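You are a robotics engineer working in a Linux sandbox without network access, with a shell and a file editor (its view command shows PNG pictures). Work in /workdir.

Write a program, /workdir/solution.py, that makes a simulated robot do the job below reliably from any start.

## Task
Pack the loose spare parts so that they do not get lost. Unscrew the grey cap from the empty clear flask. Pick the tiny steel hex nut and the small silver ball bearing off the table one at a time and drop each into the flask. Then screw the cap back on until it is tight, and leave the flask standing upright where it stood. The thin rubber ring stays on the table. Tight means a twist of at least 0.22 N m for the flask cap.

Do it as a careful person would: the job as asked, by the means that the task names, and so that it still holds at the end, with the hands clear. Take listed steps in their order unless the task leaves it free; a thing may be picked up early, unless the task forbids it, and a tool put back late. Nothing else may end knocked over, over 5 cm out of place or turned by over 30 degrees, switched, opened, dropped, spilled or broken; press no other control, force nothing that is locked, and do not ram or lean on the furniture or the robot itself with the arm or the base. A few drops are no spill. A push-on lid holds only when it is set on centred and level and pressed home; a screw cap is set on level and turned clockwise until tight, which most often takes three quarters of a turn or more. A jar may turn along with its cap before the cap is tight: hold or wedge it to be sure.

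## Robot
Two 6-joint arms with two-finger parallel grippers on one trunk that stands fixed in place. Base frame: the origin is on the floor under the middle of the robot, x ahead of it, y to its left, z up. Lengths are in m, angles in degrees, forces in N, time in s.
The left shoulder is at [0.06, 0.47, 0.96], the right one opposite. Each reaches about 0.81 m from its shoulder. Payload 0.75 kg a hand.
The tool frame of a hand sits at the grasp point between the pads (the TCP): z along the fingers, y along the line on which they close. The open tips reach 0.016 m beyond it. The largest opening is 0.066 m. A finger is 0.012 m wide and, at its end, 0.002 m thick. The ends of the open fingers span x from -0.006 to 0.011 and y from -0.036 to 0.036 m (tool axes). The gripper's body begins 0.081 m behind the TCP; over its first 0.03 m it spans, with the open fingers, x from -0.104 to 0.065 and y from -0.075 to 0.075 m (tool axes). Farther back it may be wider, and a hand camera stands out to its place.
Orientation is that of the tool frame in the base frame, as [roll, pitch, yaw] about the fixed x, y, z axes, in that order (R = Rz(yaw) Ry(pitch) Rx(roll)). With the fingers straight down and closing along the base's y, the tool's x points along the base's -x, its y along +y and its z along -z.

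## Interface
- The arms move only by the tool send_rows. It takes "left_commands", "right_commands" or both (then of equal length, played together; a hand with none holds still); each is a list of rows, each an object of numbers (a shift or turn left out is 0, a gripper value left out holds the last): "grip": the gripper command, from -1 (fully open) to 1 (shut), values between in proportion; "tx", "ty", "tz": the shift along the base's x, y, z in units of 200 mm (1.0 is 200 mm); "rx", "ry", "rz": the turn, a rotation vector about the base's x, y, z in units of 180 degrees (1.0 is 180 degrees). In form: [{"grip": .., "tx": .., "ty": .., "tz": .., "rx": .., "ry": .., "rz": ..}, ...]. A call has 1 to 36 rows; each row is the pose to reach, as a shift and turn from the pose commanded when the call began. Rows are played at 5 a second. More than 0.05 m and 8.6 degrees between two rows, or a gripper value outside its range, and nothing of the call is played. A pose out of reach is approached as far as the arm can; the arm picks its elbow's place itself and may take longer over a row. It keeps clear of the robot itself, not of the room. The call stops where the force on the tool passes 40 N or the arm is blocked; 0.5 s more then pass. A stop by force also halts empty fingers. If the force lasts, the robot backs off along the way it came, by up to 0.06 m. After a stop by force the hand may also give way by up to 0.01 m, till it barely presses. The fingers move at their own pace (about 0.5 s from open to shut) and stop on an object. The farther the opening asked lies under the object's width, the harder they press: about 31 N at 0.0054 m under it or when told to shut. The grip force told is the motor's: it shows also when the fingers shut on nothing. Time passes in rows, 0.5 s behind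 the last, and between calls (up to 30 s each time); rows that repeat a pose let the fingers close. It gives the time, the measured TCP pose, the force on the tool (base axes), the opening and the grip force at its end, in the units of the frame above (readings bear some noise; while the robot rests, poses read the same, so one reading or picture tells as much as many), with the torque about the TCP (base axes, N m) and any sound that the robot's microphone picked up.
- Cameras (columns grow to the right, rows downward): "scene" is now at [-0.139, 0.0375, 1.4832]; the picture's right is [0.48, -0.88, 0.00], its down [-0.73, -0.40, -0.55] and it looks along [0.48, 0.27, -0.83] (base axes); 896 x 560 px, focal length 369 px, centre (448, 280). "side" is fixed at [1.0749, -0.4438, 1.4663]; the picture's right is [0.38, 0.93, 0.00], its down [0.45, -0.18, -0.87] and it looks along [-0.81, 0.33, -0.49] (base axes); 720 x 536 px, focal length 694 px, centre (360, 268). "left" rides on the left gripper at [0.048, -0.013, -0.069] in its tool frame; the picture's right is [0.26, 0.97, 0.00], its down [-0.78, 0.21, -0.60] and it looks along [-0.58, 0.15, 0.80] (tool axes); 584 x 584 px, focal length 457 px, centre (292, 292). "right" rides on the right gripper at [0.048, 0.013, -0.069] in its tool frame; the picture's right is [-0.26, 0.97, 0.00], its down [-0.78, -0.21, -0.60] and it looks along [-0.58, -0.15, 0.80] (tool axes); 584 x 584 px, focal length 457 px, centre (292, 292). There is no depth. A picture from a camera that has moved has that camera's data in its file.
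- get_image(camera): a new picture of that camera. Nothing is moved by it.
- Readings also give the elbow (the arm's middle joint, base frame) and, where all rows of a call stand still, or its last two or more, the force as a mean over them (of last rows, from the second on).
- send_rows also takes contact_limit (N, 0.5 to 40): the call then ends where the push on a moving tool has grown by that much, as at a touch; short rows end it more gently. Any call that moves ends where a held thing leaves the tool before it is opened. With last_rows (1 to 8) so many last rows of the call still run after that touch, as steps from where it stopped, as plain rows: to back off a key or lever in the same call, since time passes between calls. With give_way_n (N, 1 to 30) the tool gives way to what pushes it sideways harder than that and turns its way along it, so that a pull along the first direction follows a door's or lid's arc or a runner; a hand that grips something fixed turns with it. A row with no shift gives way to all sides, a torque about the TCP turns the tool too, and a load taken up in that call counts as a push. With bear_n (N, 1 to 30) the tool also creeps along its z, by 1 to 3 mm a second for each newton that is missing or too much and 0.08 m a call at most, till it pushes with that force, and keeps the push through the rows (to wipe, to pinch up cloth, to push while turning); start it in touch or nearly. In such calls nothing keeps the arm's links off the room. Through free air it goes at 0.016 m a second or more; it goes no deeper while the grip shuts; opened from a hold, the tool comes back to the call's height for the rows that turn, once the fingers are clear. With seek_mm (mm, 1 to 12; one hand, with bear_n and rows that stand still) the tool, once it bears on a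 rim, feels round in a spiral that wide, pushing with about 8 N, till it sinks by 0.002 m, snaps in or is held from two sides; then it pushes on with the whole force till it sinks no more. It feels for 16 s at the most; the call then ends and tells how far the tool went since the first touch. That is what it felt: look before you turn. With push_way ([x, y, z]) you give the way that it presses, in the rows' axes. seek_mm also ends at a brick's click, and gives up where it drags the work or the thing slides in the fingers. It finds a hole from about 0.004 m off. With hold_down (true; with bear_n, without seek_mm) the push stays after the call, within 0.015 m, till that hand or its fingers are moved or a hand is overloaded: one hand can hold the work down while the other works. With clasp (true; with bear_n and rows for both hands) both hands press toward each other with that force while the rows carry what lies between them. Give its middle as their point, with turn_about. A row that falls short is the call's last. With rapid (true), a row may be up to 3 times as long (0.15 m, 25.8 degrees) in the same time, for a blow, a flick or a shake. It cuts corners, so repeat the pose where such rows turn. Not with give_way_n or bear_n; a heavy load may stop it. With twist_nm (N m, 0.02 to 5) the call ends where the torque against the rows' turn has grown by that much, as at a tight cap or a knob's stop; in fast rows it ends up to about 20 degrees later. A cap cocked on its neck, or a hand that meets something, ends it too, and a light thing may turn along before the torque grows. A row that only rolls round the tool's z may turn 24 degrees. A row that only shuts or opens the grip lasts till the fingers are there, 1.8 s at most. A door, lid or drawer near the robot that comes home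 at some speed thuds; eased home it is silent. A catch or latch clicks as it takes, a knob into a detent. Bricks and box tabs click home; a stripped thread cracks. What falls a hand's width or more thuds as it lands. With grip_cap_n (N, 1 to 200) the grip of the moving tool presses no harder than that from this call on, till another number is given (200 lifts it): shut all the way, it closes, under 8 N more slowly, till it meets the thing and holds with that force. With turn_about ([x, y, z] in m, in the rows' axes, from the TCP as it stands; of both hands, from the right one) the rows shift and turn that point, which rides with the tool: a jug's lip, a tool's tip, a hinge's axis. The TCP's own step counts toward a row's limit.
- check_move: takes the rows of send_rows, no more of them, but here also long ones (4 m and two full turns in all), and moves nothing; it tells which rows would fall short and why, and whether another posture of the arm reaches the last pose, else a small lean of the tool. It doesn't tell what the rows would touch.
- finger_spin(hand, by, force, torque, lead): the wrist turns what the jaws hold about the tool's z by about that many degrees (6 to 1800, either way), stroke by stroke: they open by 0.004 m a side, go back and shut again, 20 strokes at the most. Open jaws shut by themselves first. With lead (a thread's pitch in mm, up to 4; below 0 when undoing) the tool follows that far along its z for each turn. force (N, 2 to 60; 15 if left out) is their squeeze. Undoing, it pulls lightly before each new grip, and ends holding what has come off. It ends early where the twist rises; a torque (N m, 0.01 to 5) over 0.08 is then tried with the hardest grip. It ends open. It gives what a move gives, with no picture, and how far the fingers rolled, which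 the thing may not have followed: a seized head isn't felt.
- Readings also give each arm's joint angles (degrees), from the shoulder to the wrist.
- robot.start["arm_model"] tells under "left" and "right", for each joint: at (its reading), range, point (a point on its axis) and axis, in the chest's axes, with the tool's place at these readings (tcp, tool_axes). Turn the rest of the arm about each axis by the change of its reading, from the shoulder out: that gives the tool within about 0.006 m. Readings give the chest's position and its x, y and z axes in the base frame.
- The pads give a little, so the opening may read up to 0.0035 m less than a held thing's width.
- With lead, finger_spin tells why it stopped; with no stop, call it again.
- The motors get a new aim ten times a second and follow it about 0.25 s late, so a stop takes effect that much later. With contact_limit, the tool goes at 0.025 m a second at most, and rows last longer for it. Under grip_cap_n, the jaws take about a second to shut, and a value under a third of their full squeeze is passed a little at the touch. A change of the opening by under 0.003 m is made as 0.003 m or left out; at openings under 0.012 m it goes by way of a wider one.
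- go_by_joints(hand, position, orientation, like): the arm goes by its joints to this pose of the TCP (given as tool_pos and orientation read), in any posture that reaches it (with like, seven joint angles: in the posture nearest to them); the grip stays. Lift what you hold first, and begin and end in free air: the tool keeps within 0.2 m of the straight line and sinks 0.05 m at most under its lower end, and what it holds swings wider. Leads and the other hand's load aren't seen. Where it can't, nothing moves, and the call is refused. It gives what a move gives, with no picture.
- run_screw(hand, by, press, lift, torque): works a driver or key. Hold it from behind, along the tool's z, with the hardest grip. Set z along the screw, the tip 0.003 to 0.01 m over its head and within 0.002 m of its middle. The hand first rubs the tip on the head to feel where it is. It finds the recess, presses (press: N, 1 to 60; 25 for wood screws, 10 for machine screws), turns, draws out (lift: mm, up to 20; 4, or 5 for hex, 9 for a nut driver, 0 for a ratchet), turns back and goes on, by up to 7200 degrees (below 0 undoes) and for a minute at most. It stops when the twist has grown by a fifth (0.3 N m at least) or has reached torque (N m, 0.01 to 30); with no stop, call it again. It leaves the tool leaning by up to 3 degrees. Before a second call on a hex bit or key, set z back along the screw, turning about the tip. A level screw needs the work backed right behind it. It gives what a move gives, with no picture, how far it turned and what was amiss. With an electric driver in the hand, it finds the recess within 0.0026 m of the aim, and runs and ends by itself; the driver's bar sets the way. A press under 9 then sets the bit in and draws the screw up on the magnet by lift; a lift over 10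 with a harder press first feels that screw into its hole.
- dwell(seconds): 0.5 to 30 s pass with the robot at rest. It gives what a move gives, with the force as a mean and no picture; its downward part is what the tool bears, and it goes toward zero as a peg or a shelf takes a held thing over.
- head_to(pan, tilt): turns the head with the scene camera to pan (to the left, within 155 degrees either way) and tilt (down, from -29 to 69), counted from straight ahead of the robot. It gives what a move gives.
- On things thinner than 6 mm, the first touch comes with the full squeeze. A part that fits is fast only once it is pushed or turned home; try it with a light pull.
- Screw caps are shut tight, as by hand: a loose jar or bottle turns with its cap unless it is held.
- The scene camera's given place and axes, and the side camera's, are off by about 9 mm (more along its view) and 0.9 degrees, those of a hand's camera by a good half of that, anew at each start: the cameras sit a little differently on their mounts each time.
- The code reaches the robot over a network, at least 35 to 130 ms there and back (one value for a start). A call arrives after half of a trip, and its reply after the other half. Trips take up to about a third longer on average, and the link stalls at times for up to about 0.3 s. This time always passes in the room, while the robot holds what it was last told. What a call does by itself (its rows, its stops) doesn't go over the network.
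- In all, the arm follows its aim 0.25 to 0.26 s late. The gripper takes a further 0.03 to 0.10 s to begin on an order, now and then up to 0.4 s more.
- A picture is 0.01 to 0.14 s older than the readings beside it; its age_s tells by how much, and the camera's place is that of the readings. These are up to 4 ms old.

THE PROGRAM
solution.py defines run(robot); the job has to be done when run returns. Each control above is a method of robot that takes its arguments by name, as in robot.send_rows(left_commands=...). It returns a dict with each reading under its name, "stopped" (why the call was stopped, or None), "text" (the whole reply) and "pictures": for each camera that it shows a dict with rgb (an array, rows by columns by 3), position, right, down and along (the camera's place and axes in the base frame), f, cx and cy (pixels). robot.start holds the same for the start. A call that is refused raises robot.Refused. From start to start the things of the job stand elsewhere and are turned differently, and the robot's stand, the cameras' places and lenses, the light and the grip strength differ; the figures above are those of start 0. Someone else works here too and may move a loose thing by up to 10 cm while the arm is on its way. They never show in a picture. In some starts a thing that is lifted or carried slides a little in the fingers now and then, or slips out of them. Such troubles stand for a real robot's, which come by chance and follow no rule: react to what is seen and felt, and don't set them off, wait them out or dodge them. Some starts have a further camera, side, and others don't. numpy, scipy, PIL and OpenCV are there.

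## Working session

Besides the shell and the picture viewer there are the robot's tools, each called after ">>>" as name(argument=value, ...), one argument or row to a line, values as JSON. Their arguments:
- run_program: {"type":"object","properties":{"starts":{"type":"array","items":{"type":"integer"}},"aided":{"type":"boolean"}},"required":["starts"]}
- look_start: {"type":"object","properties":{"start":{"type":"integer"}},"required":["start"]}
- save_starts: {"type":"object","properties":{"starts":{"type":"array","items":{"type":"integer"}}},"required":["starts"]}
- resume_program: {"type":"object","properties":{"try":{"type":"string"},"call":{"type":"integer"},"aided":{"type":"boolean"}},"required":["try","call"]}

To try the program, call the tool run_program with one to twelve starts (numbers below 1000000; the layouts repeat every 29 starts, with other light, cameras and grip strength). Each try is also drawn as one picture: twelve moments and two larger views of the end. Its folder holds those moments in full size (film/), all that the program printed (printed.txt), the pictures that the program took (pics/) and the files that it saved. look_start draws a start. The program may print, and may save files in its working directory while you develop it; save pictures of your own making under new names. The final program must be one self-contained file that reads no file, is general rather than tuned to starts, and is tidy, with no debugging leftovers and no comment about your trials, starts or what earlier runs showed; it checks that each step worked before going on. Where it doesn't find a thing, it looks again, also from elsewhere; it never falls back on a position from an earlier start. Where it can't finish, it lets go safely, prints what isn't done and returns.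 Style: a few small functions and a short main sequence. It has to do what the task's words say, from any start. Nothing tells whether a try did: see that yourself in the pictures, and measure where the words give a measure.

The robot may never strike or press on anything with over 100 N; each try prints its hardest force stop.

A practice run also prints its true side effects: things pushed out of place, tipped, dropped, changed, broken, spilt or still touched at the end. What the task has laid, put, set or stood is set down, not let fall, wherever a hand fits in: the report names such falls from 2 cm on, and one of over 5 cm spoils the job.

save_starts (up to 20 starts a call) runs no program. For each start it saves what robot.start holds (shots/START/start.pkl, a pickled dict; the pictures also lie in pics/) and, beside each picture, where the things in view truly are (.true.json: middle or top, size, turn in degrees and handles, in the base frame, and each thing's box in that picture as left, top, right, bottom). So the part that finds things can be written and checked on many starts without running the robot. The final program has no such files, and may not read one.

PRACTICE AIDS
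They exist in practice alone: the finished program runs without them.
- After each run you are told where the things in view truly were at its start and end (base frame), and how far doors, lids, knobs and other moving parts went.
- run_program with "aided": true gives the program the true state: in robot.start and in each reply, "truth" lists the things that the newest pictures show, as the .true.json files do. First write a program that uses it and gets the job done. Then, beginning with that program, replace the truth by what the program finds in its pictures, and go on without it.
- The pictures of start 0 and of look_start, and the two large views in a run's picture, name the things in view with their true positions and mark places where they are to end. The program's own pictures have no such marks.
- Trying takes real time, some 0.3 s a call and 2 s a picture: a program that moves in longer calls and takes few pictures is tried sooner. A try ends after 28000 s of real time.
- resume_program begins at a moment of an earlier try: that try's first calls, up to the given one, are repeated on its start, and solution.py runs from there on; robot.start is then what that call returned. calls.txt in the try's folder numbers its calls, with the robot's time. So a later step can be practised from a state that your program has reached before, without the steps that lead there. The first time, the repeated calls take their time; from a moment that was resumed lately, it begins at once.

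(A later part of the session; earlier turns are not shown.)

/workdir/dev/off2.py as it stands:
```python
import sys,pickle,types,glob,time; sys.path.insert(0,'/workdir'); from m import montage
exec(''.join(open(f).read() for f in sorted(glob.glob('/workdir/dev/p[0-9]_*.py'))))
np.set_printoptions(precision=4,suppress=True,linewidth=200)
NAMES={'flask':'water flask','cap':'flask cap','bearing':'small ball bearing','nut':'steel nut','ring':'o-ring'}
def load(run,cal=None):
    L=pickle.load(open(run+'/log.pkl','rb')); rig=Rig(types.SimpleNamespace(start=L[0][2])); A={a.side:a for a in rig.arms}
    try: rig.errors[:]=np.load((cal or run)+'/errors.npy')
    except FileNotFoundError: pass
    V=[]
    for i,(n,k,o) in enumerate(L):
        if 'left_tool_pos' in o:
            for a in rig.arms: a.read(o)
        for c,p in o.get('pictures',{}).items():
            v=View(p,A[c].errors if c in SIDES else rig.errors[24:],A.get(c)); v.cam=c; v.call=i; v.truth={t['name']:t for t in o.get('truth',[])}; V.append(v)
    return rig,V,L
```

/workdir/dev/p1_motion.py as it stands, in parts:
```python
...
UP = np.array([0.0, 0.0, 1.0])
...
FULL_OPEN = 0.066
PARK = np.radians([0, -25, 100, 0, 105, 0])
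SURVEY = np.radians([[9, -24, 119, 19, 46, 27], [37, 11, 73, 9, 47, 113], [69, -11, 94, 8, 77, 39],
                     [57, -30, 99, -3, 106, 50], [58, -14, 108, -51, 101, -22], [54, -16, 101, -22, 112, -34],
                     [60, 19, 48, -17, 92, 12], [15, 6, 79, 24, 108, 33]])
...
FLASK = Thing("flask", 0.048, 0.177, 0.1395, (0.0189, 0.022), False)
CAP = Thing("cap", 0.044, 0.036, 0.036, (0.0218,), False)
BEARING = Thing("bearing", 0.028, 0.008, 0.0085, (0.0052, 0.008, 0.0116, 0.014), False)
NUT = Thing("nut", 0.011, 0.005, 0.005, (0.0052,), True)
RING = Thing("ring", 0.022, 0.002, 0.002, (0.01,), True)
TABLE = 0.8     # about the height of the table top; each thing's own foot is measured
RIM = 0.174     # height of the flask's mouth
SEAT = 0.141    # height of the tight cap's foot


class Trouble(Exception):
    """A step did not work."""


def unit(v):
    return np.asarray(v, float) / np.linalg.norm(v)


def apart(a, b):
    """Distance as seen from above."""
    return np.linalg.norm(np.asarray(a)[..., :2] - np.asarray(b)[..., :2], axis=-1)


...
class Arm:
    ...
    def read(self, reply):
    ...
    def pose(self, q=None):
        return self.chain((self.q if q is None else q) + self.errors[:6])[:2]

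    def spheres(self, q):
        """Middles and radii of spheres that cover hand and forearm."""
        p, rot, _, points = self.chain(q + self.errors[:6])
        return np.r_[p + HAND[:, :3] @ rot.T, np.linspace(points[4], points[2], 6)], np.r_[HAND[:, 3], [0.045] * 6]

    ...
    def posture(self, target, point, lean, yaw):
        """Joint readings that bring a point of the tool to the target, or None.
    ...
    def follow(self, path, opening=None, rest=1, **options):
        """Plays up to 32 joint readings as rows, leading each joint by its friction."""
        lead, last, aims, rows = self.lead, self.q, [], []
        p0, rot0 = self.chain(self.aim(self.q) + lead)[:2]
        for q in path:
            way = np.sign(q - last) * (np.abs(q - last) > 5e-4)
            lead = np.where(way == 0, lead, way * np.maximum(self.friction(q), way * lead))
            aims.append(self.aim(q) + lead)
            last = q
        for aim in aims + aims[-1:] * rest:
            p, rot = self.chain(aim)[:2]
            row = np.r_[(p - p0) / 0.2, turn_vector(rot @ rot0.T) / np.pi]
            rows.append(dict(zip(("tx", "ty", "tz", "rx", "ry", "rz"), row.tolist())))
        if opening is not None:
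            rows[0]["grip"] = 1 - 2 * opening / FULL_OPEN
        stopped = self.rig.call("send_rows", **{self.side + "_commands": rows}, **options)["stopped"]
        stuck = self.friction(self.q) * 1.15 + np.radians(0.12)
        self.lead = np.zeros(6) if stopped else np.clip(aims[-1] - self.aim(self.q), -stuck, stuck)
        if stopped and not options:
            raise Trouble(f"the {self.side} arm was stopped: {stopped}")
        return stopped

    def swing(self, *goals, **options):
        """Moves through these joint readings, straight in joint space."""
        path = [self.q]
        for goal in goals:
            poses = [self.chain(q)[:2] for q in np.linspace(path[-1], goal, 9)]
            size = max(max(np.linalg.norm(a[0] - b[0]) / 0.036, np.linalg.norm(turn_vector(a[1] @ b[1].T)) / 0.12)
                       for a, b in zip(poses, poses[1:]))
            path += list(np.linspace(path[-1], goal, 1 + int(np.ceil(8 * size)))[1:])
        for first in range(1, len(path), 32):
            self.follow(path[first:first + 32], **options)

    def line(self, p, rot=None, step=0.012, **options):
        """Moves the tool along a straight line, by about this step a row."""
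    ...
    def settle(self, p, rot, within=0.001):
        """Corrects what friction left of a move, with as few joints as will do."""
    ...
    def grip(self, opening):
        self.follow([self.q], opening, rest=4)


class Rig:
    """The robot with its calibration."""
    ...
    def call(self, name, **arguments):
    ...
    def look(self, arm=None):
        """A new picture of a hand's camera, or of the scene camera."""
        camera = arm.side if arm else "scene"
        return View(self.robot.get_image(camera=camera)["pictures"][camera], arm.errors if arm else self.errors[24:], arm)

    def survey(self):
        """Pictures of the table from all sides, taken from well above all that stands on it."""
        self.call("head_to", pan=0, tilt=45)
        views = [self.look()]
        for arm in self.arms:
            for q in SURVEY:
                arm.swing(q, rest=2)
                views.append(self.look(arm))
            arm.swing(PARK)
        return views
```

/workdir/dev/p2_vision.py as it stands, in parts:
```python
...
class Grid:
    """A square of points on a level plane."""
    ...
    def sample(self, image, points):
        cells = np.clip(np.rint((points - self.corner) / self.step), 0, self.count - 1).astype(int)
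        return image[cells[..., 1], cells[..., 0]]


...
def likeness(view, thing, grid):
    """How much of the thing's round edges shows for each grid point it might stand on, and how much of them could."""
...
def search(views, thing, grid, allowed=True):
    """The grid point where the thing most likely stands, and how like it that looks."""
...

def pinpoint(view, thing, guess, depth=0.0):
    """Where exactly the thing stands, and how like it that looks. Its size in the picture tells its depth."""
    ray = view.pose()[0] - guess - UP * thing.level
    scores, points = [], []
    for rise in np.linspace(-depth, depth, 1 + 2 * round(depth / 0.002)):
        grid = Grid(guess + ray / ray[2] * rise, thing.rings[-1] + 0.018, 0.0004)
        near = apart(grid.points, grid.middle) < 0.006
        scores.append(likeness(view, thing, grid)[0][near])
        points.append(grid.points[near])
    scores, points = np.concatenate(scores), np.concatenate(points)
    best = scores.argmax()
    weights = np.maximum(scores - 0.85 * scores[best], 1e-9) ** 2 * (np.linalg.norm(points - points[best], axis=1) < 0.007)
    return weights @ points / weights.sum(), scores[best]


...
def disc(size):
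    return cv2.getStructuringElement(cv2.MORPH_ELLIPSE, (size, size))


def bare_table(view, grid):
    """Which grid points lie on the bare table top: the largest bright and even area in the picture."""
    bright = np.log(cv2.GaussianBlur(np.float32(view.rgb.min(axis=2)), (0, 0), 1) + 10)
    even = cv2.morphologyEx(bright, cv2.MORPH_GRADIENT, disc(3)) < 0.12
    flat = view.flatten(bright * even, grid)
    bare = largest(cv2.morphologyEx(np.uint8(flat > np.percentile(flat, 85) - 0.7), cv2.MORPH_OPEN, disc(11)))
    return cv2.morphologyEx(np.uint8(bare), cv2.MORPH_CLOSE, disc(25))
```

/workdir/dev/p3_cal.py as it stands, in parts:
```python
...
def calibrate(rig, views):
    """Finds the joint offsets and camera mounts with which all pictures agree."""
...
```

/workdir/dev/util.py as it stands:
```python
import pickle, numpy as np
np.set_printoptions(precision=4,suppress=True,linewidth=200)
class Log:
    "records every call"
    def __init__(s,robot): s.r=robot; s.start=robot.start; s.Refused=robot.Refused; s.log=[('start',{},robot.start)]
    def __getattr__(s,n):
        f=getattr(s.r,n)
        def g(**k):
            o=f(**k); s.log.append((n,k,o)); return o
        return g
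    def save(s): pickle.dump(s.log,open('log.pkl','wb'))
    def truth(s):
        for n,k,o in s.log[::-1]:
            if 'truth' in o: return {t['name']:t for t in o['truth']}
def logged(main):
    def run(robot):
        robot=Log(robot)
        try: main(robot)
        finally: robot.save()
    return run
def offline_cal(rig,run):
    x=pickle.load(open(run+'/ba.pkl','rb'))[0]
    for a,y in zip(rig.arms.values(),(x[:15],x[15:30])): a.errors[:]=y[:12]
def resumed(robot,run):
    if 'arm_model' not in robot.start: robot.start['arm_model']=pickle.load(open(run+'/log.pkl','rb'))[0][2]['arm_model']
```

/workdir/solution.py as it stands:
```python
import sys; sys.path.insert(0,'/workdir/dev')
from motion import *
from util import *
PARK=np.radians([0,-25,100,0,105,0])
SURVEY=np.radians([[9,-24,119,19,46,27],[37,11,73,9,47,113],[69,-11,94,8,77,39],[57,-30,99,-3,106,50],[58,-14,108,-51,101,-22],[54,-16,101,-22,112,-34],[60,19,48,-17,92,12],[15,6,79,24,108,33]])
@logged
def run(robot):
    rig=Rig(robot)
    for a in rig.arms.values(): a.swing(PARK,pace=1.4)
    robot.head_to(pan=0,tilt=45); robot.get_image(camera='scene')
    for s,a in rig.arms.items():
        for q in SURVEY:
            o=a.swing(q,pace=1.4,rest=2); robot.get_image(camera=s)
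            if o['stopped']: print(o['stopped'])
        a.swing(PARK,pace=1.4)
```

```bash
cd /workdir && python3 - <<'E'
s=open('dev/p1_motion.py').read()
a=s.index('    def survey(self)')
s=s[:a]+'''    def survey(self, count):
        """Pictures of the table from all sides, from well above all that stands on it; each count has other sides."""
        shift = [0, -9, 7][count % 3]
        self.call("head_to", pan=shift, tilt=45)
        views = [self.look()]
        for arm in self.arms:
            for q in SURVEY:
                arm.swing(q + np.radians([shift, 0, 0, 0, 0, 0]), rest=2)
                views.append(self.look(arm))
            arm.swing(PARK)
        return views
'''
s=s.replace('''    def swing(self, *goals, **options):''','''    def swing(self, *goals, opening=None, rest=1):''').replace('''self.follow(path[first:first + 32], **options)''','''self.follow(path[first:first + 32], opening, rest)''')
s=s.replace('''SEAT = 0.141    # height of the tight cap's foot
''','''SEAT = 0.141    # height of the tight cap's foot

# How a thing is taken: at what height over its foot, by what point of the tool, with what opening, and
# how far back along the fingers the hand stops to look.
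Grasp = namedtuple("Grasp", "height point opening backs")
GRASPS = {FLASK: Grasp(0.087, np.array([0.003, 0, 0]), FULL_OPEN, (0.1, 0.055)),
          CAP: Grasp(0.0, np.array([0, 0, 0.025]), FULL_OPEN, (0.07, 0.038)),
          BEARING: Grasp(0.0, np.array([0.0055, 0, 0.015]), 0.048, (0.12, 0.025)),
          NUT: Grasp(0.0, np.array([0.0055, 0, 0.014]), 0.03, (0.12, 0.025))}
SIDEWAYS = np.radians(81)   # lean of the hand that holds the flask
LEANS = np.radians([0, 10, 20, 30, 40, 50, 60])
YAWS = np.radians([0, 30, -30, 60, -60, 90, -90, 120, -120, 155, -155])
''')
open('dev/p1_motion.py','w').write(s)
s=open('dev/p2_vision.py').read()
s=s.replace('''        scores.append(likeness(view, thing, grid)[0][near])''','''        scores.append(likeness(view, thing, grid)[0][near] - 0.03 * (rise / 0.006) ** 2)''')
s=s.replace('def pinpoint(view, thing, guess, depth=0.0):','def pinpoint(view, thing, guess):').replace('np.linspace(-depth, depth, 1 + 2 * round(depth / 0.002))','np.linspace(-0.009, 0.009, 13)')
open('dev/p2_vision.py','w').write(s)
E
cat > dev/p4_bench.py <<'E'


# ---------------------------------------------------------------- the table and the ways over it

def outside(value, low, high=np.inf):
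    return np.maximum(np.maximum(low - value, value - high), 0)


class Bench:
    """Where the things stand, and where the arms have room."""

    def __init__(self, rig):
        self.rig, self.spots, self.packed, self.capped, self.home = rig, {}, set(), True, None
        self.grid = Grid([0.55, 0, TABLE], 0.65, 0.005)
        self.margin = self.stored = None   # distances from the edge of the bare top, and from the bins on it

    def survey(self, count):
        """Finds all things anew. The first survey also calibrates the arms and maps the table."""
        views = self.rig.survey(count)
        if self.margin is None:
            calibrate(self.rig, views)
            bare, ahead = bare_table(views[0], self.grid), self.grid.points[..., 0]
            self.margin, self.stored = (cv2.distanceTransform(mask, cv2.DIST_L2, 5) * self.grid.step
                                        for mask in (bare, bare | (ahead < ahead[bare > 0].min() + 0.2)))
        self.find(views)

    def find(self, views):
        grid = Grid([0.55, 0, TABLE], 0.42, 0.0012)
        allowed = self.grid.sample(cv2.dilate(self.margin, disc(9)), grid.points) > 0
        spot, score = search(views, CAP, Grid(grid.middle + UP * SEAT, 0.42, grid.step), allowed)
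        self.spots, self.capped = {}, score > 0.42
        if self.capped:
            self.note(CAP, spot)
        for thing, least in (FLASK, 0.3), (CAP, 0.4), (BEARING, 0.42), (NUT, 0.15), (RING, 0.3):
            if thing not in self.spots and thing not in self.packed:
                spot, score = search(views, thing, grid, allowed)
                if score > least:
                    self.note(thing, spot)
                    allowed = allowed & (apart(grid.points, spot) > thing.width * (thing is BEARING) / 2)

    def note(self, thing, spot):
        if self.capped and thing in (FLASK, CAP):
            self.spots[FLASK] = spot - UP * SEAT * (thing is CAP)
            self.spots[CAP] = self.spots[FLASK] + UP * SEAT
        else:
            self.spots[thing] = spot

    def spot(self, thing):
        """The middle of the thing's foot."""
        if thing not in self.spots:
            raise Trouble(f"the {thing.name} was not found")
        return self.spots[thing]

    def sight(self, arm, thing, hidden=()):
        """Measures a thing's place anew with the hand's camera."""
        view, grid = self.rig.look(arm), Grid(self.spot(thing), 0.06, 0.0008)
        view.hidden += hidden
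        spot, score = pinpoint(view, thing, search([view], thing, grid, apart(grid.points, grid.middle) < 0.018)[0])
        if score < (0.42 if thing is BEARING else 0.25):
            raise Trouble(f"the {thing.name} is not where it was")
        self.note(thing, spot)

    def clearance(self, arm, q, ignored=()):
        """The least gap between the arm and the things, the bins, the table or the other arm."""
        middles, radii = arm.spheres(q)
        other = self.rig.other(arm)
        others, sizes = other.spheres(other.q)
        over = middles[:, 2] - TABLE
        gaps = [(np.linalg.norm(middles[:, None] - others, axis=2) - sizes).min(axis=1) + 0.02,
                np.hypot(self.grid.sample(self.stored, middles) + 0.01, outside(over, 0, 0.13)),
                np.where(radii > 0.025, over + 0.01, 1)]
        for thing, spot in self.spots.items():
            if thing not in ignored:
                gaps.append(np.hypot(outside(apart(middles, spot), 0, thing.width / 2), outside(middles[:, 2], 0, spot[2] + thing.height)))
        return (np.min(gaps, axis=0) - radii).min()

    def plan(self, thing, spot, arms, leans=LEANS, yaws=YAWS, backs=None, ignored=()):
        """The arm, lean and yaw that have the most room to take or leave the thing at this spot."""
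        grasp, options = GRASPS[thing], []
        for arm, lean, yaw in itertools.product(arms, leans, yaws):
            if abs(yaw) * lean < 0.6:
                path = [arm.posture(spot + UP * grasp.height, grasp.point + UP * back, lean, yaw) for back in (*(backs or grasp.backs), -0.005)]
                if all(q is not None and q[2] > 0.6 for q in path):
                    room = min(0.03, *(self.clearance(arm, q, (thing, *ignored)) for q in path))
                    options += [(room - 0.012 * lean - 0.002 * abs(yaw), arm, lean, yaw)] * (room > 0)
        if not options:
            raise Trouble(f"no hand has room for the {thing.name} at {np.round(spot, 2)}")
        return max(options, key=lambda option: option[0])[1:]

    def travel(self, arm, goal, opening=None):
        """Moves the arm to these joint readings, high over all things."""
        def raised(q):
            for _ in range(40):
                middles, radii = arm.spheres(q)
                if min(middles[:, 2] - radii) > TABLE + 0.22 and self.clearance(arm, q) > 0.03:
                    break
                q = q - [0, 0.015, 0, 0, 0, 0]
            return q
        arm.swing(*map(raised, np.linspace(arm.q, goal, 7)), goal, opening=opening, rest=2)

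    def crowding(self, thing, room):
        """For each grid point, by how much the thing would stand too near the table's edge or the other things."""
        near = [outside(apart(self.grid.points, spot), room if other is not RING else room / 2)
                for other, spot in self.spots.items() if other is not thing and not (self.capped and other is CAP)]
        return 5 * outside(self.margin, 0.07) + sum(near)

    def station(self):
        """The arm that is to hold the flask, and a place where the other arm reaches its cap."""
        points, options = self.grid.points, []
        for holder in self.rig.arms:
            worker = self.rig.other(holder).shoulder
            cost = (apart(points, self.spot(FLASK)) + 2 * self.crowding(FLASK, 0.14)
                    + 9 * outside(apart(points, worker), 0.3, 0.47) + 5 * outside(apart(points, holder.shoulder), 0.52, 0.68))
            cost += 20 * sum(outside(apart(spot, holder.shoulder), 0.5, 0.76) for spot in (self.spot(FLASK), self.home) if spot is not None)
            cost += 0 if self.capped else 20 * outside(apart(self.spot(CAP), worker), 0, 0.55)
            options.append((cost.min(), holder, np.float64(points.reshape(-1, 3)[cost.argmin()])))
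        return min(options, key=lambda option: option[0])[1:]

    def free_place(self, thing, arm):
        """A spot within easy reach of the arm, with room around it."""
        points, other = self.grid.points, self.rig.other(arm)
        cost = (0.3 * apart(points, arm.pose()[0]) + self.crowding(thing, 0.16) + outside(self.margin, 0.12)
                + 3 * outside(apart(points, arm.shoulder), 0.3, 0.46) + outside(apart(points, other.pose()[0]), 0.16))
        return np.r_[points.reshape(-1, 3)[cost.argmin()][:2], self.spot(FLASK)[2]]
E
cat > dev/p5_job.py <<'E'


# ---------------------------------------------------------------- handling

def pose_for(arm, target, point, lean, yaw):
    q = arm.posture(target, point, lean, yaw)
    if q is None:
        raise Trouble(f"the {arm.side} arm does not reach {np.round(target, 2)}")
    return q


def holds(arm):
    return arm.load is not None and -0.007 < arm.width - arm.load.width < 0.003


def check_hold(arm):
    if not holds(arm):
        raise Trouble(f"the {arm.load.name} is not in the {arm.side} hand")


def take(bench, thing, arm, lean, yaw):
    """Steers the hand to the thing by its camera and closes it."""
    grasp = GRASPS[thing]

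    def goal(back):
        return pose_for(arm, bench.spot(thing) + UP * grasp.height, grasp.point + UP * back, lean, yaw)

    far, near = grasp.backs
    bench.travel(arm, goal(far), grasp.opening)
    bench.sight(arm, thing)
    arm.line(*arm.pose(goal(near)), rest=2)
    bench.sight(arm, thing)
    arm.settle(*arm.pose(goal(near)), within=0.0015)
    arm.line(*arm.pose(goal(0)), step=0.006)
    if thing is CAP:
        arm.settle(*arm.pose(goal(0)))
    arm.grip(0)
    p, rot = arm.pose()
    arm.load, arm.lean = thing, lean
    arm.point = rot.T @ (bench.spot(thing) + UP * grasp.height - p) * [1, 0, 1]
    check_hold(arm)


def shift(arm, way, **options):
    arm.line(arm.pose()[0] + way, **options)


def withdraw(bench, arm):
    """Opens the hand, backs it away along its fingers and parks the arm."""
    arm.grip(GRASPS[arm.load].opening if arm.load else max(arm.width, 0.02))
    back = -arm.pose()[1][:, 2] * (0.07 if arm.load is FLASK else 0.04)
    arm.load = None
    if arm.pose()[0][2] < TABLE + 0.22:
        shift(arm, back)
    bench.travel(arm, PARK)


def put_down(bench, arm):
    """Sets what the hand holds on a free part of the table."""
    thing, spot = arm.load, bench.free_place(arm.load, arm)
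    _, lean, yaw = bench.plan(thing, spot, [arm], [arm.lean])
    bench.travel(arm, pose_for(arm, spot + UP * 0.03, arm.point, lean, yaw))
    check_hold(arm)
    arm.line(*arm.pose(pose_for(arm, spot - UP * 0.003, arm.point, lean, yaw)), step=0.005)
    bench.note(thing, spot)


def carry(bench, holder, place):
    """Carries the flask low over the table and stands it on the place."""
    spot, height = np.r_[place[:2], bench.spot(FLASK)[2]], GRASPS[FLASK].height
    if apart(spot, bench.spot(FLASK)) > 0.008:
        shift(holder, UP * 0.016, step=0.005)
        holder.line(*holder.pose(pose_for(holder, spot + UP * (height + 0.016), holder.point, SIDEWAYS, 0)))
        holder.line(*holder.pose(pose_for(holder, spot + UP * (height - 0.003), holder.point, SIDEWAYS, 0)), step=0.004)
        check_hold(holder)
        p, rot = holder.pose()
        bench.note(FLASK, np.r_[(p + rot @ holder.point)[:2], spot[2]])


def hold_flask(bench):
    """One arm takes the flask to where the other can work on it. Gives both arms."""
    holder, place = bench.station()
    take(bench, FLASK, holder, SIDEWAYS, 0)
    if bench.home is None:
        bench.home = bench.spot(FLASK)
    carry(bench, holder, place)
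    return holder, bench.rig.other(holder)


def roll(arm, way, step, **options):
    """Turns the hand about its fingers to the end of its range: way 1 shuts a cap, -1 opens it."""
    start, end = arm.q, np.r_[arm.q[:5], way * arm.sense * np.radians(166)]
    path = np.linspace(start, end, 2 + int(abs(end[5] - start[5]) / step))[1:]
    for first in range(0, len(path), 32):
        if arm.follow(path[first:first + 32], **options):
            return True
    return False


def regrip(arm, way):
    """Takes the cap anew, ready for a full stroke that way."""
    arm.grip(FULL_OPEN)
    roll(arm, -way, 0.125)
    arm.grip(0)
    check_hold(arm)


# ---------------------------------------------------------------- the job

def open_flask(bench):
    if not bench.capped:
        return
    holder, worker = hold_flask(bench)
    take(bench, CAP, worker, 0, -2.8)
    for _ in range(4):
        roll(worker, -1, 0.11)
        low = worker.pose()[0]
        shift(worker, UP * 0.012, step=0.004)
        if worker.pose()[0][2] - low[2] > 0.009:
            break
        worker.line(low)
        regrip(worker, -1)
    else:
        raise Trouble("the cap does not come off")
    shift(worker, UP * 0.035, step=0.008)
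    check_hold(worker)
    bench.capped = False
    put_down(bench, worker)
    withdraw(bench, worker)
    withdraw(bench, holder)


def pack(bench, part):
    arm, lean, yaw = bench.plan(part, bench.spot(part), bench.rig.arms)
    take(bench, part, arm, lean, yaw)
    shift(arm, UP * 0.03, step=0.008)
    check_hold(arm)
    _, lean, yaw = bench.plan(part, bench.spot(FLASK) + UP * (RIM + 0.01), [arm], backs=[0.05], ignored=[FLASK])
    over = RIM + 0.005 + part.width / 2 * np.sin(abs(lean - arm.lean))

    def goal(back):
        return pose_for(arm, bench.spot(FLASK) + UP * over, arm.point + UP * back, lean, yaw)

    bench.travel(arm, goal(0.04))
    bench.sight(arm, FLASK)
    arm.line(*arm.pose(goal(0.005)), rest=2)
    bench.sight(arm, FLASK)
    arm.settle(*arm.pose(goal(0)))
    check_hold(arm)
    arm.grip(GRASPS[part].opening)
    bench.rig.look(arm)
    shift(arm, UP * 0.03, opening=FULL_OPEN, rest=2)
    bench.rig.look(arm)
    bench.packed.add(part)
    del bench.spots[part]
    withdraw(bench, arm)


def close_flask(bench):
    holder, worker = hold_flask(bench)
    take(bench, CAP, *bench.plan(CAP, bench.spot(CAP), [worker], [0]))
    shift(worker, UP * 0.03, step=0.008)

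    def goal(gap):
        return pose_for(worker, bench.spot(FLASK) + UP * (RIM + gap), worker.point, 0, 2.8)

    bench.travel(worker, goal(0.02))
    bench.sight(worker, FLASK)
    worker.line(*worker.pose(goal(0.005)), rest=2)
    bench.sight(worker, FLASK)
    worker.settle(*worker.pose(goal(0.005)), within=0.0007)
    bench.rig.look(worker)
    bench.rig.look(holder)
    worker.line(*worker.pose(goal(-0.008)), step=0.003)
    bench.rig.look(worker)
    worker.line(*worker.pose(goal(-0.031)), step=0.004)
    bench.rig.look(worker)
    for _ in range(3):
        if roll(worker, 1, 0.06, twist_nm=0.35):
            break
        regrip(worker, 1)
    bench.rig.look(worker)
    bench.capped = True
    withdraw(bench, worker)
    carry(bench, holder, bench.home)
    withdraw(bench, holder)


def run(robot):
    bench = Bench(Rig(robot))
    for arm in bench.rig.arms:
        arm.swing(PARK, opening=FULL_OPEN)
    bench.survey(0)
    open_flask(bench)
    pack(bench, NUT)
    pack(bench, BEARING)
    close_flask(bench)
E
cat > dev/trailer.py <<'E'


# ======== development logging (not part of the final program)
import pickle as _pickle, traceback as _tb, time as _time
np.set_printoptions(precision=4, suppress=True, linewidth=200)
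_LOG = []; _STATES = {}; _RUN = run; _T = {}; _B = []
_N = {'flask': 'water flask', 'cap': 'flask cap', 'bearing': 'small ball bearing', 'nut': 'steel nut', 'ring': 'o-ring'}
class _Log:
    def __init__(s, robot): s.r = robot; s.start = robot.start; s.Refused = robot.Refused; _LOG.append(('start', {}, robot.start))
    def __getattr__(s, n):
        f = getattr(s.r, n)
        def g(**k):
            o = f(**k); _LOG.append((n, k, o))
            _T.update({t['name']: t for t in o.get('truth', [])})
            if _B: b = _B[0]; _STATES[len(_LOG) - 1] = dict(spots={t.name: p for t, p in b.spots.items()}, packed=[t.name for t in b.packed], capped=b.capped, home=b.home,
                arms=[(a.load and a.load.name, getattr(a, 'lean', 0), getattr(a, 'point', None)) for a in b.rig.arms])
            if o.get('stopped'): _p('  STOP', o['stopped'])
            if 'heard' in o.get('text', ''): _p('  ', o['text'][o['text'].index('heard'):][:60].split('\n')[0])
            return o
        return g
def _p(*a): print(len(_LOG) - 1, *a, flush=True)
def _true(thing):
    t = _T.get(_N[thing.name]); return None if t is None else np.r_[t['centre'][:2], t['foot_top_z'][0]]
def _off(thing, p):
    t = _true(thing); return '' if t is None else 'off %s tilt %s' % (((p - t) * 1e3).round(1), _T[_N[thing.name]]['tilt'])
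def _arm(a): return '%s %s w %.4f F %s tw %.2f q7 %.0f' % (a.side[0], a.pose()[0], a.width, a.force, a.twist, np.degrees(a.q[5]))
def _wrap(owner, name, after=None, before=None):
    get = (lambda: owner[name]) if isinstance(owner, dict) else (lambda: getattr(owner, name))
    try: f = get()
    except (KeyError, AttributeError): return
    def g(*a, **k):
        if before: before(*a, **k)
        r = f(*a, **k)
        if after: after(r, *a, **k)
        return r
    g.__name__ = name
    owner.__setitem__(name, g) if isinstance(owner, dict) else setattr(owner, name, g)
_G = globals()
_wrap(Bench, '__init__', lambda r, b, *a: _B.append(b))
_wrap(_G, 'calibrate', lambda r, rig, v: np.save('errors.npy', rig.errors))
_wrap(_G, 'search', lambda r, v, t, *a: len(v) > 1 and _p('search', t.name, r[0], '%.2f' % r[1], _off(t, r[0])))
_wrap(_G, 'pinpoint', lambda r, v, t, *a, **k: _p('  pin', v.arm.side[0], t.name, r[0], '%.2f' % r[1], _off(t, r[0])))
_wrap(Bench, 'plan', lambda r, b, t, *a, **k: _p('plan', t.name, r[0].side, np.degrees(r[1:]).round()))
_wrap(Bench, 'station', lambda r, b: _p('station', r[0].side, r[1]))
_wrap(Arm, 'grip', lambda r, a, o: _p('  grip %.3f' % o, _arm(a)))
_wrap(Arm, 'line', lambda r, a, p, *x, **k: _p('  line', ((a.pose()[0] - p) * 1e3).round(1), _arm(a)))
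_wrap(Arm, 'settle', lambda r, a, p, *x, **k: _p('  settle', ((a.pose()[0] - p) * 1e3).round(1)))
_wrap(_G, 'roll', lambda r, a, *x, **k: _p('  roll', r, _arm(a)))
for _n in 'open_flask pack close_flask bring_home recover put_down carry withdraw'.split():
    _wrap(_G, _n, before=lambda *a, _n=_n, **k: _p('==' + _n, *[getattr(x, 'name', getattr(x, 'side', '')) for x in a[1:]]))
_wrap(Trouble, '__init__', lambda r, t, *a: _p('!! TROUBLE', *a))
def run(robot):
    try: (_G.get('_MAIN') or _RUN)(_Log(robot))
    except Exception: _tb.print_exc(file=__import__('sys').stdout)
    finally:
        _p('end; sim time', [o['time'] for n, k, o in _LOG if 'time' in o][-1], 'cpu %.0f' % _time.process_time())
        for n, k, o in _LOG:
            for c in o.get('pictures', {}).values(): c['rgb'] = cv2.imencode('.png', np.ascontiguousarray(c['rgb']))[1] if _G.get('_KEEP', 1) else None
        _pickle.dump(_LOG, open('log.pkl', 'wb'))
        if _B: _pickle.dump((_STATES, _B[0].margin, _B[0].stored), open('states.pkl', 'wb'))
def _resume(robot, folder, call):
    if 'arm_model' not in robot.start: robot.start['arm_model'] = _pickle.load(open(folder + '/log.pkl', 'rb'))[0][2]['arm_model']
    b = Bench(Rig(robot)); b.rig.errors[:] = np.load(folder + '/errors.npy'); np.save('errors.npy', b.rig.errors)
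    S, b.margin, b.stored = _pickle.load(open(folder + '/states.pkl', 'rb')); S = S[call + 1]; TH = {t.name: t for t in (FLASK, CAP, BEARING, NUT, RING)}
    b.spots = {TH[k]: v for k, v in S['spots'].items()}; b.packed = {TH[k] for k in S['packed']}; b.capped, b.home = S['capped'], S['home']
    for a, (l, lean, point) in zip(b.rig.arms, S['arms']): a.load, a.lean, a.point = TH.get(l), lean, point
    return b
E
cat > build.sh <<'E'
#!/bin/sh
# ./build.sh [final | extra.py]
cd /workdir
if [ "$1" = final ]; then cat dev/p[0-9]_*.py > solution.py; else cat dev/p[0-9]_*.py dev/trailer.py $1 > solution.py; fi
python3 -m py_compile solution.py && wc -l solution.py
E
chmod +x build.sh; sed -i "s|            v=View(p,|            if p['rgb'].ndim<3: p['rgb']=cv2.imdecode(p['rgb'],1)\n            v=View(p,|" dev/off2.py
sed -i 's/if stopped and not options:/if stopped and "twist_nm" not in options:/' dev/p1_motion.py
./build.sh
cat > dev/t17.py <<'E'
from off2 import *
import json
rig,V,L=load('runs/010_start4'); rig.errors[:]=0
for a in rig.arms: a.q=PARK
for s in range(29):
    T={}
    for f in glob.glob(f'shots/{s}/pics/*.true.json'): T.update({t['name']:t for t in json.load(open(f))['things']})
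    b=Bench(rig); P=b.grid.points
    bins=[t for k,t in T.items() if 'bin' in k]
    F=np.array(T['water flask']['centre'])
    bx,by=(bins[0]['centre'][:2] if bins else (.8,.25)); front=bx-.55
    bare=np.uint8((P[...,0]>front)&(P[...,0]<front+.7)&(abs(P[...,1]-(by-.2))<.44)&~((P[...,0]>bx-.12)&(P[...,1]>by-.09)))
    b.margin,b.stored=(cv2.distanceTransform(m,cv2.DIST_L2,5)*.005 for m in(bare,bare|(P[...,0]<front+.2)))
    for th in FLASK,BEARING,NUT,RING:
        if NAMES[th.name] in T: b.note(th,np.r_[T[NAMES[th.name]]['centre'][:2],.8])
    h,place=b.station(); w=rig.other(h); out=[s,F[:2],h.side[0],'d %.2f'%apart(F,h.shoulder),place[:2],'carry %.2f dh %.2f dw %.2f'%(apart(F,place),apart(place,h.shoulder),apart(place,w.shoulder))]
    b.note(FLASK,place); b.capped=False; q=h.q; h.q=h.posture(place+UP*.087,np.zeros(3),SIDEWAYS,0); w.q=w.posture(place+UP*.2,np.zeros(3),0,0); c=b.free_place(CAP,w); b.note(CAP,c)
    try:
        r=b.plan(CAP,c,[w],[0]); out+=['cap',c[:2],np.degrees(r[2]).round()]; h.q=w.q=PARK
        for th in NUT,BEARING:
            if th not in b.spots: continue
            a,l,y=b.plan(th,b.spots[th],rig.arms); _,l2,y2=b.plan(th,place+UP*.184,[a],backs=[.05],ignored=[FLASK])
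            out+=[th.name[0],a.side[0],np.degrees([l,y,l2,y2]).round(),'%.3f'%b.clearance(a,a.posture(b.spots[th],GRASPS[th].point,l,y),[th])]
    except Trouble as e: out.append(e)
    h.q=w.q=PARK; print(*out,flush=True)
E
python3 dev/t17.py
```

```text
868 solution.pyTraceback (most recent call last):
  File "/workdir/dev/t17.py", line 19, in <module>
    r=b.plan(CAP,c,[w],[0]); out+=['cap',c[:2],np.degrees(r[2]).round()]; h.q=w.q=PARK
  File "<string>", line 565, in plan
TypeError: can't multiply sequence by non-int of type 'numpy.bool'
```

```bash
cd /workdir && python3 - <<'E'
s=open('dev/p4_bench.py').read()
s=s.replace('''                    options += [(room - 0.012 * lean - 0.002 * abs(yaw), arm, lean, yaw)] * (room > 0)
''','''                    if room > 0:
                        options.append((room - 0.012 * lean - 0.002 * abs(yaw), arm, lean, yaw))
''')
open('dev/p4_bench.py','w').write(s)
E
time python3 dev/t17.py
```

```text
0 [0.466 0.112] r d 0.71 [0.36 0.11] carry 0.11 dh 0.65 dw 0.47 cap [0.505 0.37 ] 0.0 n l [30.  0.  0.  0.] 0.046 b l [0. 0. 0. 0.] 0.032
1 [ 0.361 -0.082] l d 0.63 [ 0.35 -0.1 ] carry 0.02 dh 0.64 dw 0.47 cap [ 0.355 -0.285] 0.0 n r [0. 0. 0. 0.] 0.047 b l [ 0.  0. 30.  0.] 0.075
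2 [0.486 0.02 ] r d 0.65 [0.32 0.08] carry 0.18 dh 0.61 dw 0.47 cap [0.37  0.335] 0.0 n r [20.  0. 20.  0.] 0.064 b l [0. 0. 0. 0.] 0.033
3 [0.305 0.009] l d 0.52 [ 0.32 -0.08] carry 0.09 dh 0.61 dw 0.47 cap [ 0.32 -0.32] 0.0 n r [  0. -30.   0.   0.] 0.043 b l [ 0.  0. 20.  0.] 0.061
4 [0.263 0.017] r d 0.53 [0.32 0.08] carry 0.08 dh 0.61 dw 0.47 cap [0.435 0.205] 0.0 n r [ 0.  0. 20.  0.] 0.074 b l [ 0. 30.  0.  0.] 0.057
5 [ 0.604 -0.107] r d 0.65 [0.37 0.12] carry 0.33 dh 0.67 dw 0.47 cap [0.37 0.28] 0.0 n r [20.  0. 40.  0.] 0.064 b l [10.  0.  0.  0.] 0.039
6 [0.421 0.093] r d 0.67 [0.355 0.105] carry 0.07 dh 0.65 dw 0.47 cap [0.37  0.345] 0.0 n r [10.  0. 30.  0.] 0.073 b l [0. 0. 0. 0.] 0.035
7 [ 0.488 -0.111] l d 0.72 [ 0.38 -0.13] carry 0.11 dh 0.68 dw 0.47 cap [ 0.41  -0.285] 0.0 n r [0. 0. 0. 0.] 0.074 b r [0. 0. 0. 0.] 0.057
8 [0.352 0.183] r d 0.72 [0.34 0.15] carry 0.04 dh 0.68 dw 0.43 cap [0.37  0.325] 0.0 n r [10.  0. 40.  0.] 0.073 b l [0. 0. 0. 0.] 0.050
9 [0.287 0.209] r d 0.72 [0.32  0.155] carry 0.06 dh 0.68 dw 0.41 cap [0.51 0.37] 0.0 n r [10.  0. 40.  0.] 0.073 b l [0. 0. 0. 0.] 0.040
10 [ 0.31  -0.063] l d 0.59 [ 0.32  -0.155] carry 0.09 dh 0.68 dw 0.41 cap [ 0.445 -0.255] 0.0 n r [ 0. 30.  0.  0.] 0.025 b l [ 0.  0. 40.  0.] 0.045
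11 [ 0.525 -0.066] l d 0.71 [ 0.38 -0.13] carry 0.16 dh 0.68 dw 0.47 cap [ 0.45  -0.275] 0.0 n r [10.  0.  0.  0.] 0.073 b l [20.  0. 40.  0.] 0.065
12 [0.359 0.021] l d 0.54 [ 0.32 -0.08] carry 0.11 dh 0.61 dw 0.47 cap [ 0.42  -0.205] 0.0 n r [10.  0.  0.  0.] 0.040 b l [ 0.  0. 20.  0.] 0.075
13 [ 0.265 -0.089] l d 0.60 [ 0.335 -0.09 ] carry 0.07 dh 0.62 dw 0.47 cap [ 0.445 -0.22 ] 0.0 n r [ 10. -30.   0.   0.] 0.033 b r [0. 0. 0. 0.] 0.043
14 [0.411 0.133] r d 0.70 [0.375 0.13 ] carry 0.04 dh 0.68 dw 0.46 cap [0.37 0.37] 0.0 n r [10.  0. 40.  0.] 0.073 b l [0. 0. 0. 0.] 0.031
15 [0.327 0.024] r d 0.56 [0.32 0.08] carry 0.06 dh 0.61 dw 0.47 cap [0.37  0.305] 0.0 n r [10.  0. 20.  0.] 0.073 b l [0. 0. 0. 0.] 0.073
16 [ 0.337 -0.004] l d 0.55 [ 0.32 -0.08] carry 0.08 dh 0.61 dw 0.47 cap [ 0.37  -0.265] 0.0 n r [  0. -30.   0.   0.] 0.032 b l [ 0. 30. 20.  0.] 0.056
17 [ 0.41  -0.027] l d 0.61 [ 0.335 -0.09 ] carry 0.10 dh 0.62 dw 0.47 cap [ 0.365 -0.275] 0.0 n r [0. 0. 0. 0.] 0.046 b l [ 0.  0. 30.  0.] 0.075
18 [0.301 0.095] r d 0.61 [0.32  0.095] carry 0.02 dh 0.62 dw 0.46 cap [0.5   0.345] 0.0 n r [20.  0. 30.  0.] 0.064 b l [0. 0. 0. 0.] 0.054
19 [0.45  0.058] r d 0.66 [0.32 0.08] carry 0.13 dh 0.61 dw 0.47 cap [0.48  0.295] 0.0 n r [30.  0. 20.  0.] 0.050 b l [ 0. 60.  0.  0.] 0.028
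20 [ 0.515 -0.11 ] l d 0.74 [ 0.38 -0.13] carry 0.14 dh 0.68 dw 0.47 cap [ 0.46 -0.27] 0.0 n r [20.  0.  0.  0.] 0.064 b l [ 0.  0. 40.  0.] 0.075
21 [0.468 0.218] l d 0.48 [ 0.32 -0.08] carry 0.33 dh 0.61 dw 0.47 cap [ 0.42  -0.205] 0.0 n r [20.  0.  0.  0.] 0.064 b l [ 0.  0. 20.  0.] 0.075
22 [0.521 0.021] r d 0.67 [0.38 0.13] carry 0.18 dh 0.68 dw 0.47 cap [0.38 0.29] 0.0 n r [ 0.  0. 40.  0.] 0.037 b l [10.  0.  0.  0.] 0.037
23 [0.502 0.016] r d 0.66 [0.34  0.095] carry 0.18 dh 0.63 dw 0.47 cap [0.37  0.255] 0.0 n r [30.  0. 30.  0.] 0.050 b l [0. 0. 0. 0.] 0.051
24 [0.413 0.053] l d 0.55 [ 0.32 -0.08] carry 0.16 dh 0.61 dw 0.47 cap [ 0.39  -0.225] 0.0 n r [10.  0.  0.  0.] 0.073 b l [ 0.  0. 20.  0.] 0.075
25 [0.494 0.162] l d 0.53 [ 0.335 -0.09 ] carry 0.30 dh 0.62 dw 0.47 cap [ 0.375 -0.245] 0.0 n r [30.  0.  0.  0.] 0.050 b l [ 0.  0. 30.  0.] 0.075
26 [ 0.495 -0.039] l d 0.67 [ 0.38 -0.13] carry 0.15 dh 0.68 dw 0.47 cap [ 0.445 -0.275] 0.0 n r [10.  0.  0.  0.] 0.073 b l [ 0.  0. 40.  0.] 0.075
27 [ 0.345 -0.059] l d 0.60 [ 0.355 -0.105] carry 0.05 dh 0.65 dw 0.47 cap [ 0.335 -0.305] 0.0 n r [0. 0. 0. 0.] 0.034 b r [0. 0. 0. 0.] 0.053
28 [ 0.428 -0.012] l d 0.61 [ 0.355 -0.105] carry 0.12 dh 0.65 dw 0.47 cap [ 0.395 -0.26 ] 0.0 n r [10.  0.  0.  0.] 0.052 b l [ 0.  0. 30.  0.] 0.075
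real	2m8.103s
user	1m39.355s
sys	0m0.455s
```

```bash
cd /workdir && ./build.sh
```

```text
869 solution.py
```

>>> run_program(
  starts=[0,4],
  aided=true,
)

```text
start 0: the program ran to its end; ended at 204 s after 85 calls; force stops 0; side effects: none; picture: runs/011_start0/film.png
truly, at the start (base frame, m): water flask middle [0.466, 0.112, 0.887], turned -174.0 degrees; small ball bearing middle [0.399, 0.247, 0.804], turned -53.0 degrees; steel nut middle [0.592, 0.061, 0.802], turned 111.0 degrees; flask cap middle [0.466, 0.112, 0.959], turned -174.0 degrees
truly, at the end (base frame, m): water flask middle [0.366, 0.115, 0.887], turned -166.0 degrees; small ball bearing middle [0.399, 0.247, 0.804], turned -53.0 degrees; steel nut middle [0.603, 0.055, 0.802], turned 106.0 degrees; o-ring middle [0.58, -0.081, 0.801], turned -90.0 degrees; parts bin middle [0.805, 0.205, 0.863], turned -90.0 degrees; flask cap middle [0.507, 0.365, 0.818], turned 6.0 degrees; blue screw tray middle [0.82, 0.4, 0.831], turned -90.0 degrees; load resistor box middle [0.665, 0.19, 0.412], turned -90.0 degrees
 line [-0.4 -0.4 -4.1] l [0.362  0.1148 0.9725] w 0.0422 F [ 2.1  1.5 -8.5] tw -0.02 q7 167
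61   line [-0.5 -0.4  0.1] l [0.3619 0.1148 0.9647] w 0.0422 F [ 1.1 -0.6  7.4] tw 0.02 q7 167
62   grip 0.066 l [0.3611 0.1144 0.9624] w 0.0660 F [ 2.9 -1.9  4.8] tw 0.00 q7 167
64   roll False l [0.3624 0.1142 0.9651] w 0.0660 F [  8.3 -10.3  -0.2] tw -0.02 q7 -166
65   grip 0.000 l [0.3623 0.1143 0.9654] w 0.0422 F [ 7.8 -8.8 -0.4] tw -0.02 q7 -166
67   roll False l [0.3629 0.1139 0.9659] w 0.0422 F [-8.3  9.1  0.5] tw 0.01 q7 166
68   line [ 0.6  0.1 -1.3] l [0.3635 0.1139 0.9766] w 0.0422 F [ 1.7 -1.1 -8.4] tw 0.01 q7 166
69   line [-0.5 -0.2  0.8] l [0.363  0.1138 1.0124] w 0.0422 F [ 1.7 -2.4 -8.4] tw -0.00 q7 166
69 ==put_down left
69 plan cap left [0. 0.]
71   line [-2.7  1.   1.2] l [0.5022 0.366  0.819 ] w 0.0422 F [-4.4  1.6  8.9] tw -0.04 q7 -3
71 ==withdraw left
72   grip 0.066 l [0.5019 0.3663 0.8161] w 0.0660 F [-6.7  2.1  4.9] tw -0.05 q7 -3
73   line [-2.4  0.5 -3.1] l [0.4999 0.3668 0.853 ] w 0.0660 F [ 0.8  0.6 -9.6] tw -0.01 q7 -2
74 ==withdraw right
75   grip 0.066 r [0.3603 0.1129 0.8881] w 0.0657 F [1.  0.2 3.4] tw -0.04 q7 -1
76   line [-2.1  0.9  1.1] r [0.3262 0.0523 0.8992] w 0.0657 F [ 6.6 13.4 -9.2] tw 0.02 q7 -0
77 ==pack nut
77 plan nut left [30.  0.]
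79   pin l nut [0.5854 0.0605 0.7982] 0.53 off [-6.6 -0.5 -1.8] tilt 0
80   line [ 1.1 -0.9  1.7] l [0.5749 0.0687 0.8364] w 0.0300 F [-19.5  14.2   1.8] tw -0.11 q7 -3
81   pin l nut [0.5795 0.0642 0.7982] 0.37 off [-12.5   3.2  -1.8] tilt 0
83   settle [-0.  -0.6  1.1]
84   line [ 1.  -1.6  3. ] l [0.5788 0.064  0.816 ] w 0.0300 F [-17.3  13.3   4.2] tw -0.03 q7 -3
85   grip 0.000 l [0.5799 0.0636 0.8163] w 0.0000 F [-18.9  14.2   2.5] tw -0.04 q7 -3
85 !! TROUBLE the nut is not in the left hand
Traceback (most recent call last):
  File "solution.py", line 855, in run
    try: (_G.get('_MAIN') or _RUN)(_Log(robot))
         ~~~~~~~~~~~~~~~~~~~~~~~~~^^^^^^^^^^^^^
  File "solution.py", line 800, in run
    pack(bench, NUT)
    ~~~~^^^^^^^^^^^^
  File "solution.py", line 835, in g
    r = f(*a, **k)
  File "solution.py", line 740, in pack
    take(bench, part, arm, lean, yaw)
    ~~~~^^^^^^^^^^^^^^^^^^^^^^^^^^^^^
  File "solution.py", line 646, in take
    check_hold(arm)
    ~~~~~~~~~~^^^^^
  File "solution.py", line 623, in check_hold
    raise Trouble(f"the {arm.load.name} is not in the {arm.side} hand")
<run_path>.Trouble: the nut is not in the left hand
85 end; sim time 203.6 cpu 23

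start 4: the program ran to its end; ended at 165 s after 76 calls; force stops 0; side effects: water flask was pushed out of place; picture: runs/011_start4/film.png
truly, at the start (base frame, m): water flask middle [0.263, 0.017, 0.887], turned 155.0 degrees; small ball bearing middle [0.278, 0.235, 0.804], turned 87.0 degrees; steel nut middle [0.35, -0.153, 0.802], turned -85.0 degrees; flask cap middle [0.263, 0.017, 0.959], turned 155.0 degrees
truly, at the end (base frame, m): water flask middle [0.293, 0.064, 0.887], turned 153.0 degrees; small ball bearing middle [0.278, 0.235, 0.804], turned 87.0 degrees; steel nut middle [0.312, -0.194, 0.802], turned -83.0 degrees; o-ring middle [0.53, -0.167, 0.801], turned -90.0 degrees; flask cap middle [0.425, 0.19, 0.818], turned -10.0 degrees
ine [-0.5 -0.1 -1.8] r [0.2847 0.0603 0.9045] w 0.0445 F [ -7.6 -13.    5.1] tw -0.02 q7 -2
48   line [ 2.8  4.1 17.1] r [0.288  0.0646 0.9044] w 0.0445 F [-3.2 -9.5 15.6] tw 0.11 q7 -3
51   pin l cap [0.29   0.0657 0.9398] 0.75 off [-2.   2.7 -1.2] tilt 0
52   line [ 0.2 -2.6 -3.2] l [0.2902 0.0631 0.9996] w 0.0661 F [-3.1  2.6  2. ] tw -0.04 q7 -160
53   pin l cap [0.2898 0.0659 0.9396] 0.70 off [-2.2  2.9 -1.4] tilt 0
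55   settle [ 0.2  0.8 -0.4]
56   line [ 0.3 -1.  -1.9] l [0.2901 0.065  0.9628] w 0.0661 F [ 1.8 -3.5  6. ] tw 0.01 q7 -160
59   settle [ 0.1  0.6 -0.8]
60   grip 0.000 l [0.29   0.0667 0.9648] w 0.0423 F [-2.5  3.7 -6.5] tw -0.07 q7 -160
62   roll False l [0.2898 0.0674 0.9674] w 0.0423 F [-9.3 14.9 -2.8] tw 0.00 q7 166
63   line [-0.4  0.5 -2.4] l [0.2894 0.068  0.977 ] w 0.0423 F [  1.8  -1.2 -10.3] tw 0.02 q7 166
64   line [-1.1  0.4  0.8] l [0.2882 0.0684 1.0128] w 0.0423 F [ 0.6 -0.8 -8.7] tw 0.06 q7 166
64 ==put_down left
64 plan cap left [0. 0.]
66   line [ 0.2 -0.2  1.7] l [0.4254 0.1897 0.8225] w 0.0417 F [ 2.1 -1.1  9.8] tw 0.06 q7 0
66 ==withdraw left
67   grip 0.066 l [0.4261 0.19   0.8212] w 0.0658 F [ 2.5 -1.9  6.2] tw -0.02 q7 0
68   line [-0.6 -0.2 -1.3] l [0.4255 0.1898 0.8598] w 0.0658 F [-1.2  1.  -9.3] tw 0.03 q7 1
69 ==withdraw right
70   grip 0.066 r [0.2886 0.0643 0.892 ] w 0.0661 F [0.8 1.9 3.8] tw 0.05 q7 -3
71   line [ 1.2 -1.6 -6.5] r [ 0.2624 -0.0009  0.8954] w 0.0661 F [  6.3  11.  -10.6] tw -0.02 q7 -3
72 ==pack nut
72 plan nut right [0. 0.]
74   pin r nut [ 0.3478 -0.1516  0.7987] 0.66 off [-2.2  1.4 -1.3] tilt 0
75   line [-0.3  1.4 -5.5] r [ 0.3512 -0.1461  0.8322] w 0.0300 F [3.  3.8 5.4] tw -0.03 q7 -3
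76   pin r nut [ 0.2877 -0.2149  0.7974] 0.00 off [-24.3 -20.9  -2.6] tilt 0
76 !! TROUBLE the nut is not where it was
Traceback (most recent call last):
  File "solution.py", line 855, in run
    try: (_G.get('_MAIN') or _RUN)(_Log(robot))
         ~~~~~~~~~~~~~~~~~~~~~~~~~^^^^^^^^^^^^^
  File "solution.py", line 800, in run
    pack(bench, NUT)
    ~~~~^^^^^^^^^^^^
  File "solution.py", line 835, in g
    r = f(*a, **k)
  File "solution.py", line 740, in pack
    take(bench, part, arm, lean, yaw)
    ~~~~^^^^^^^^^^^^^^^^^^^^^^^^^^^^^
  File "solution.py", line 637, in take
    bench.sight(arm, thing)
    ~~~~~~~~~~~^^^^^^^^^^^^
  File "solution.py", line 540, in sight
    raise Trouble(f"the {thing.name} is not where it was")
<run_path>.Trouble: the nut is not where it was
76 end; sim time 165.1 cpu 23
```

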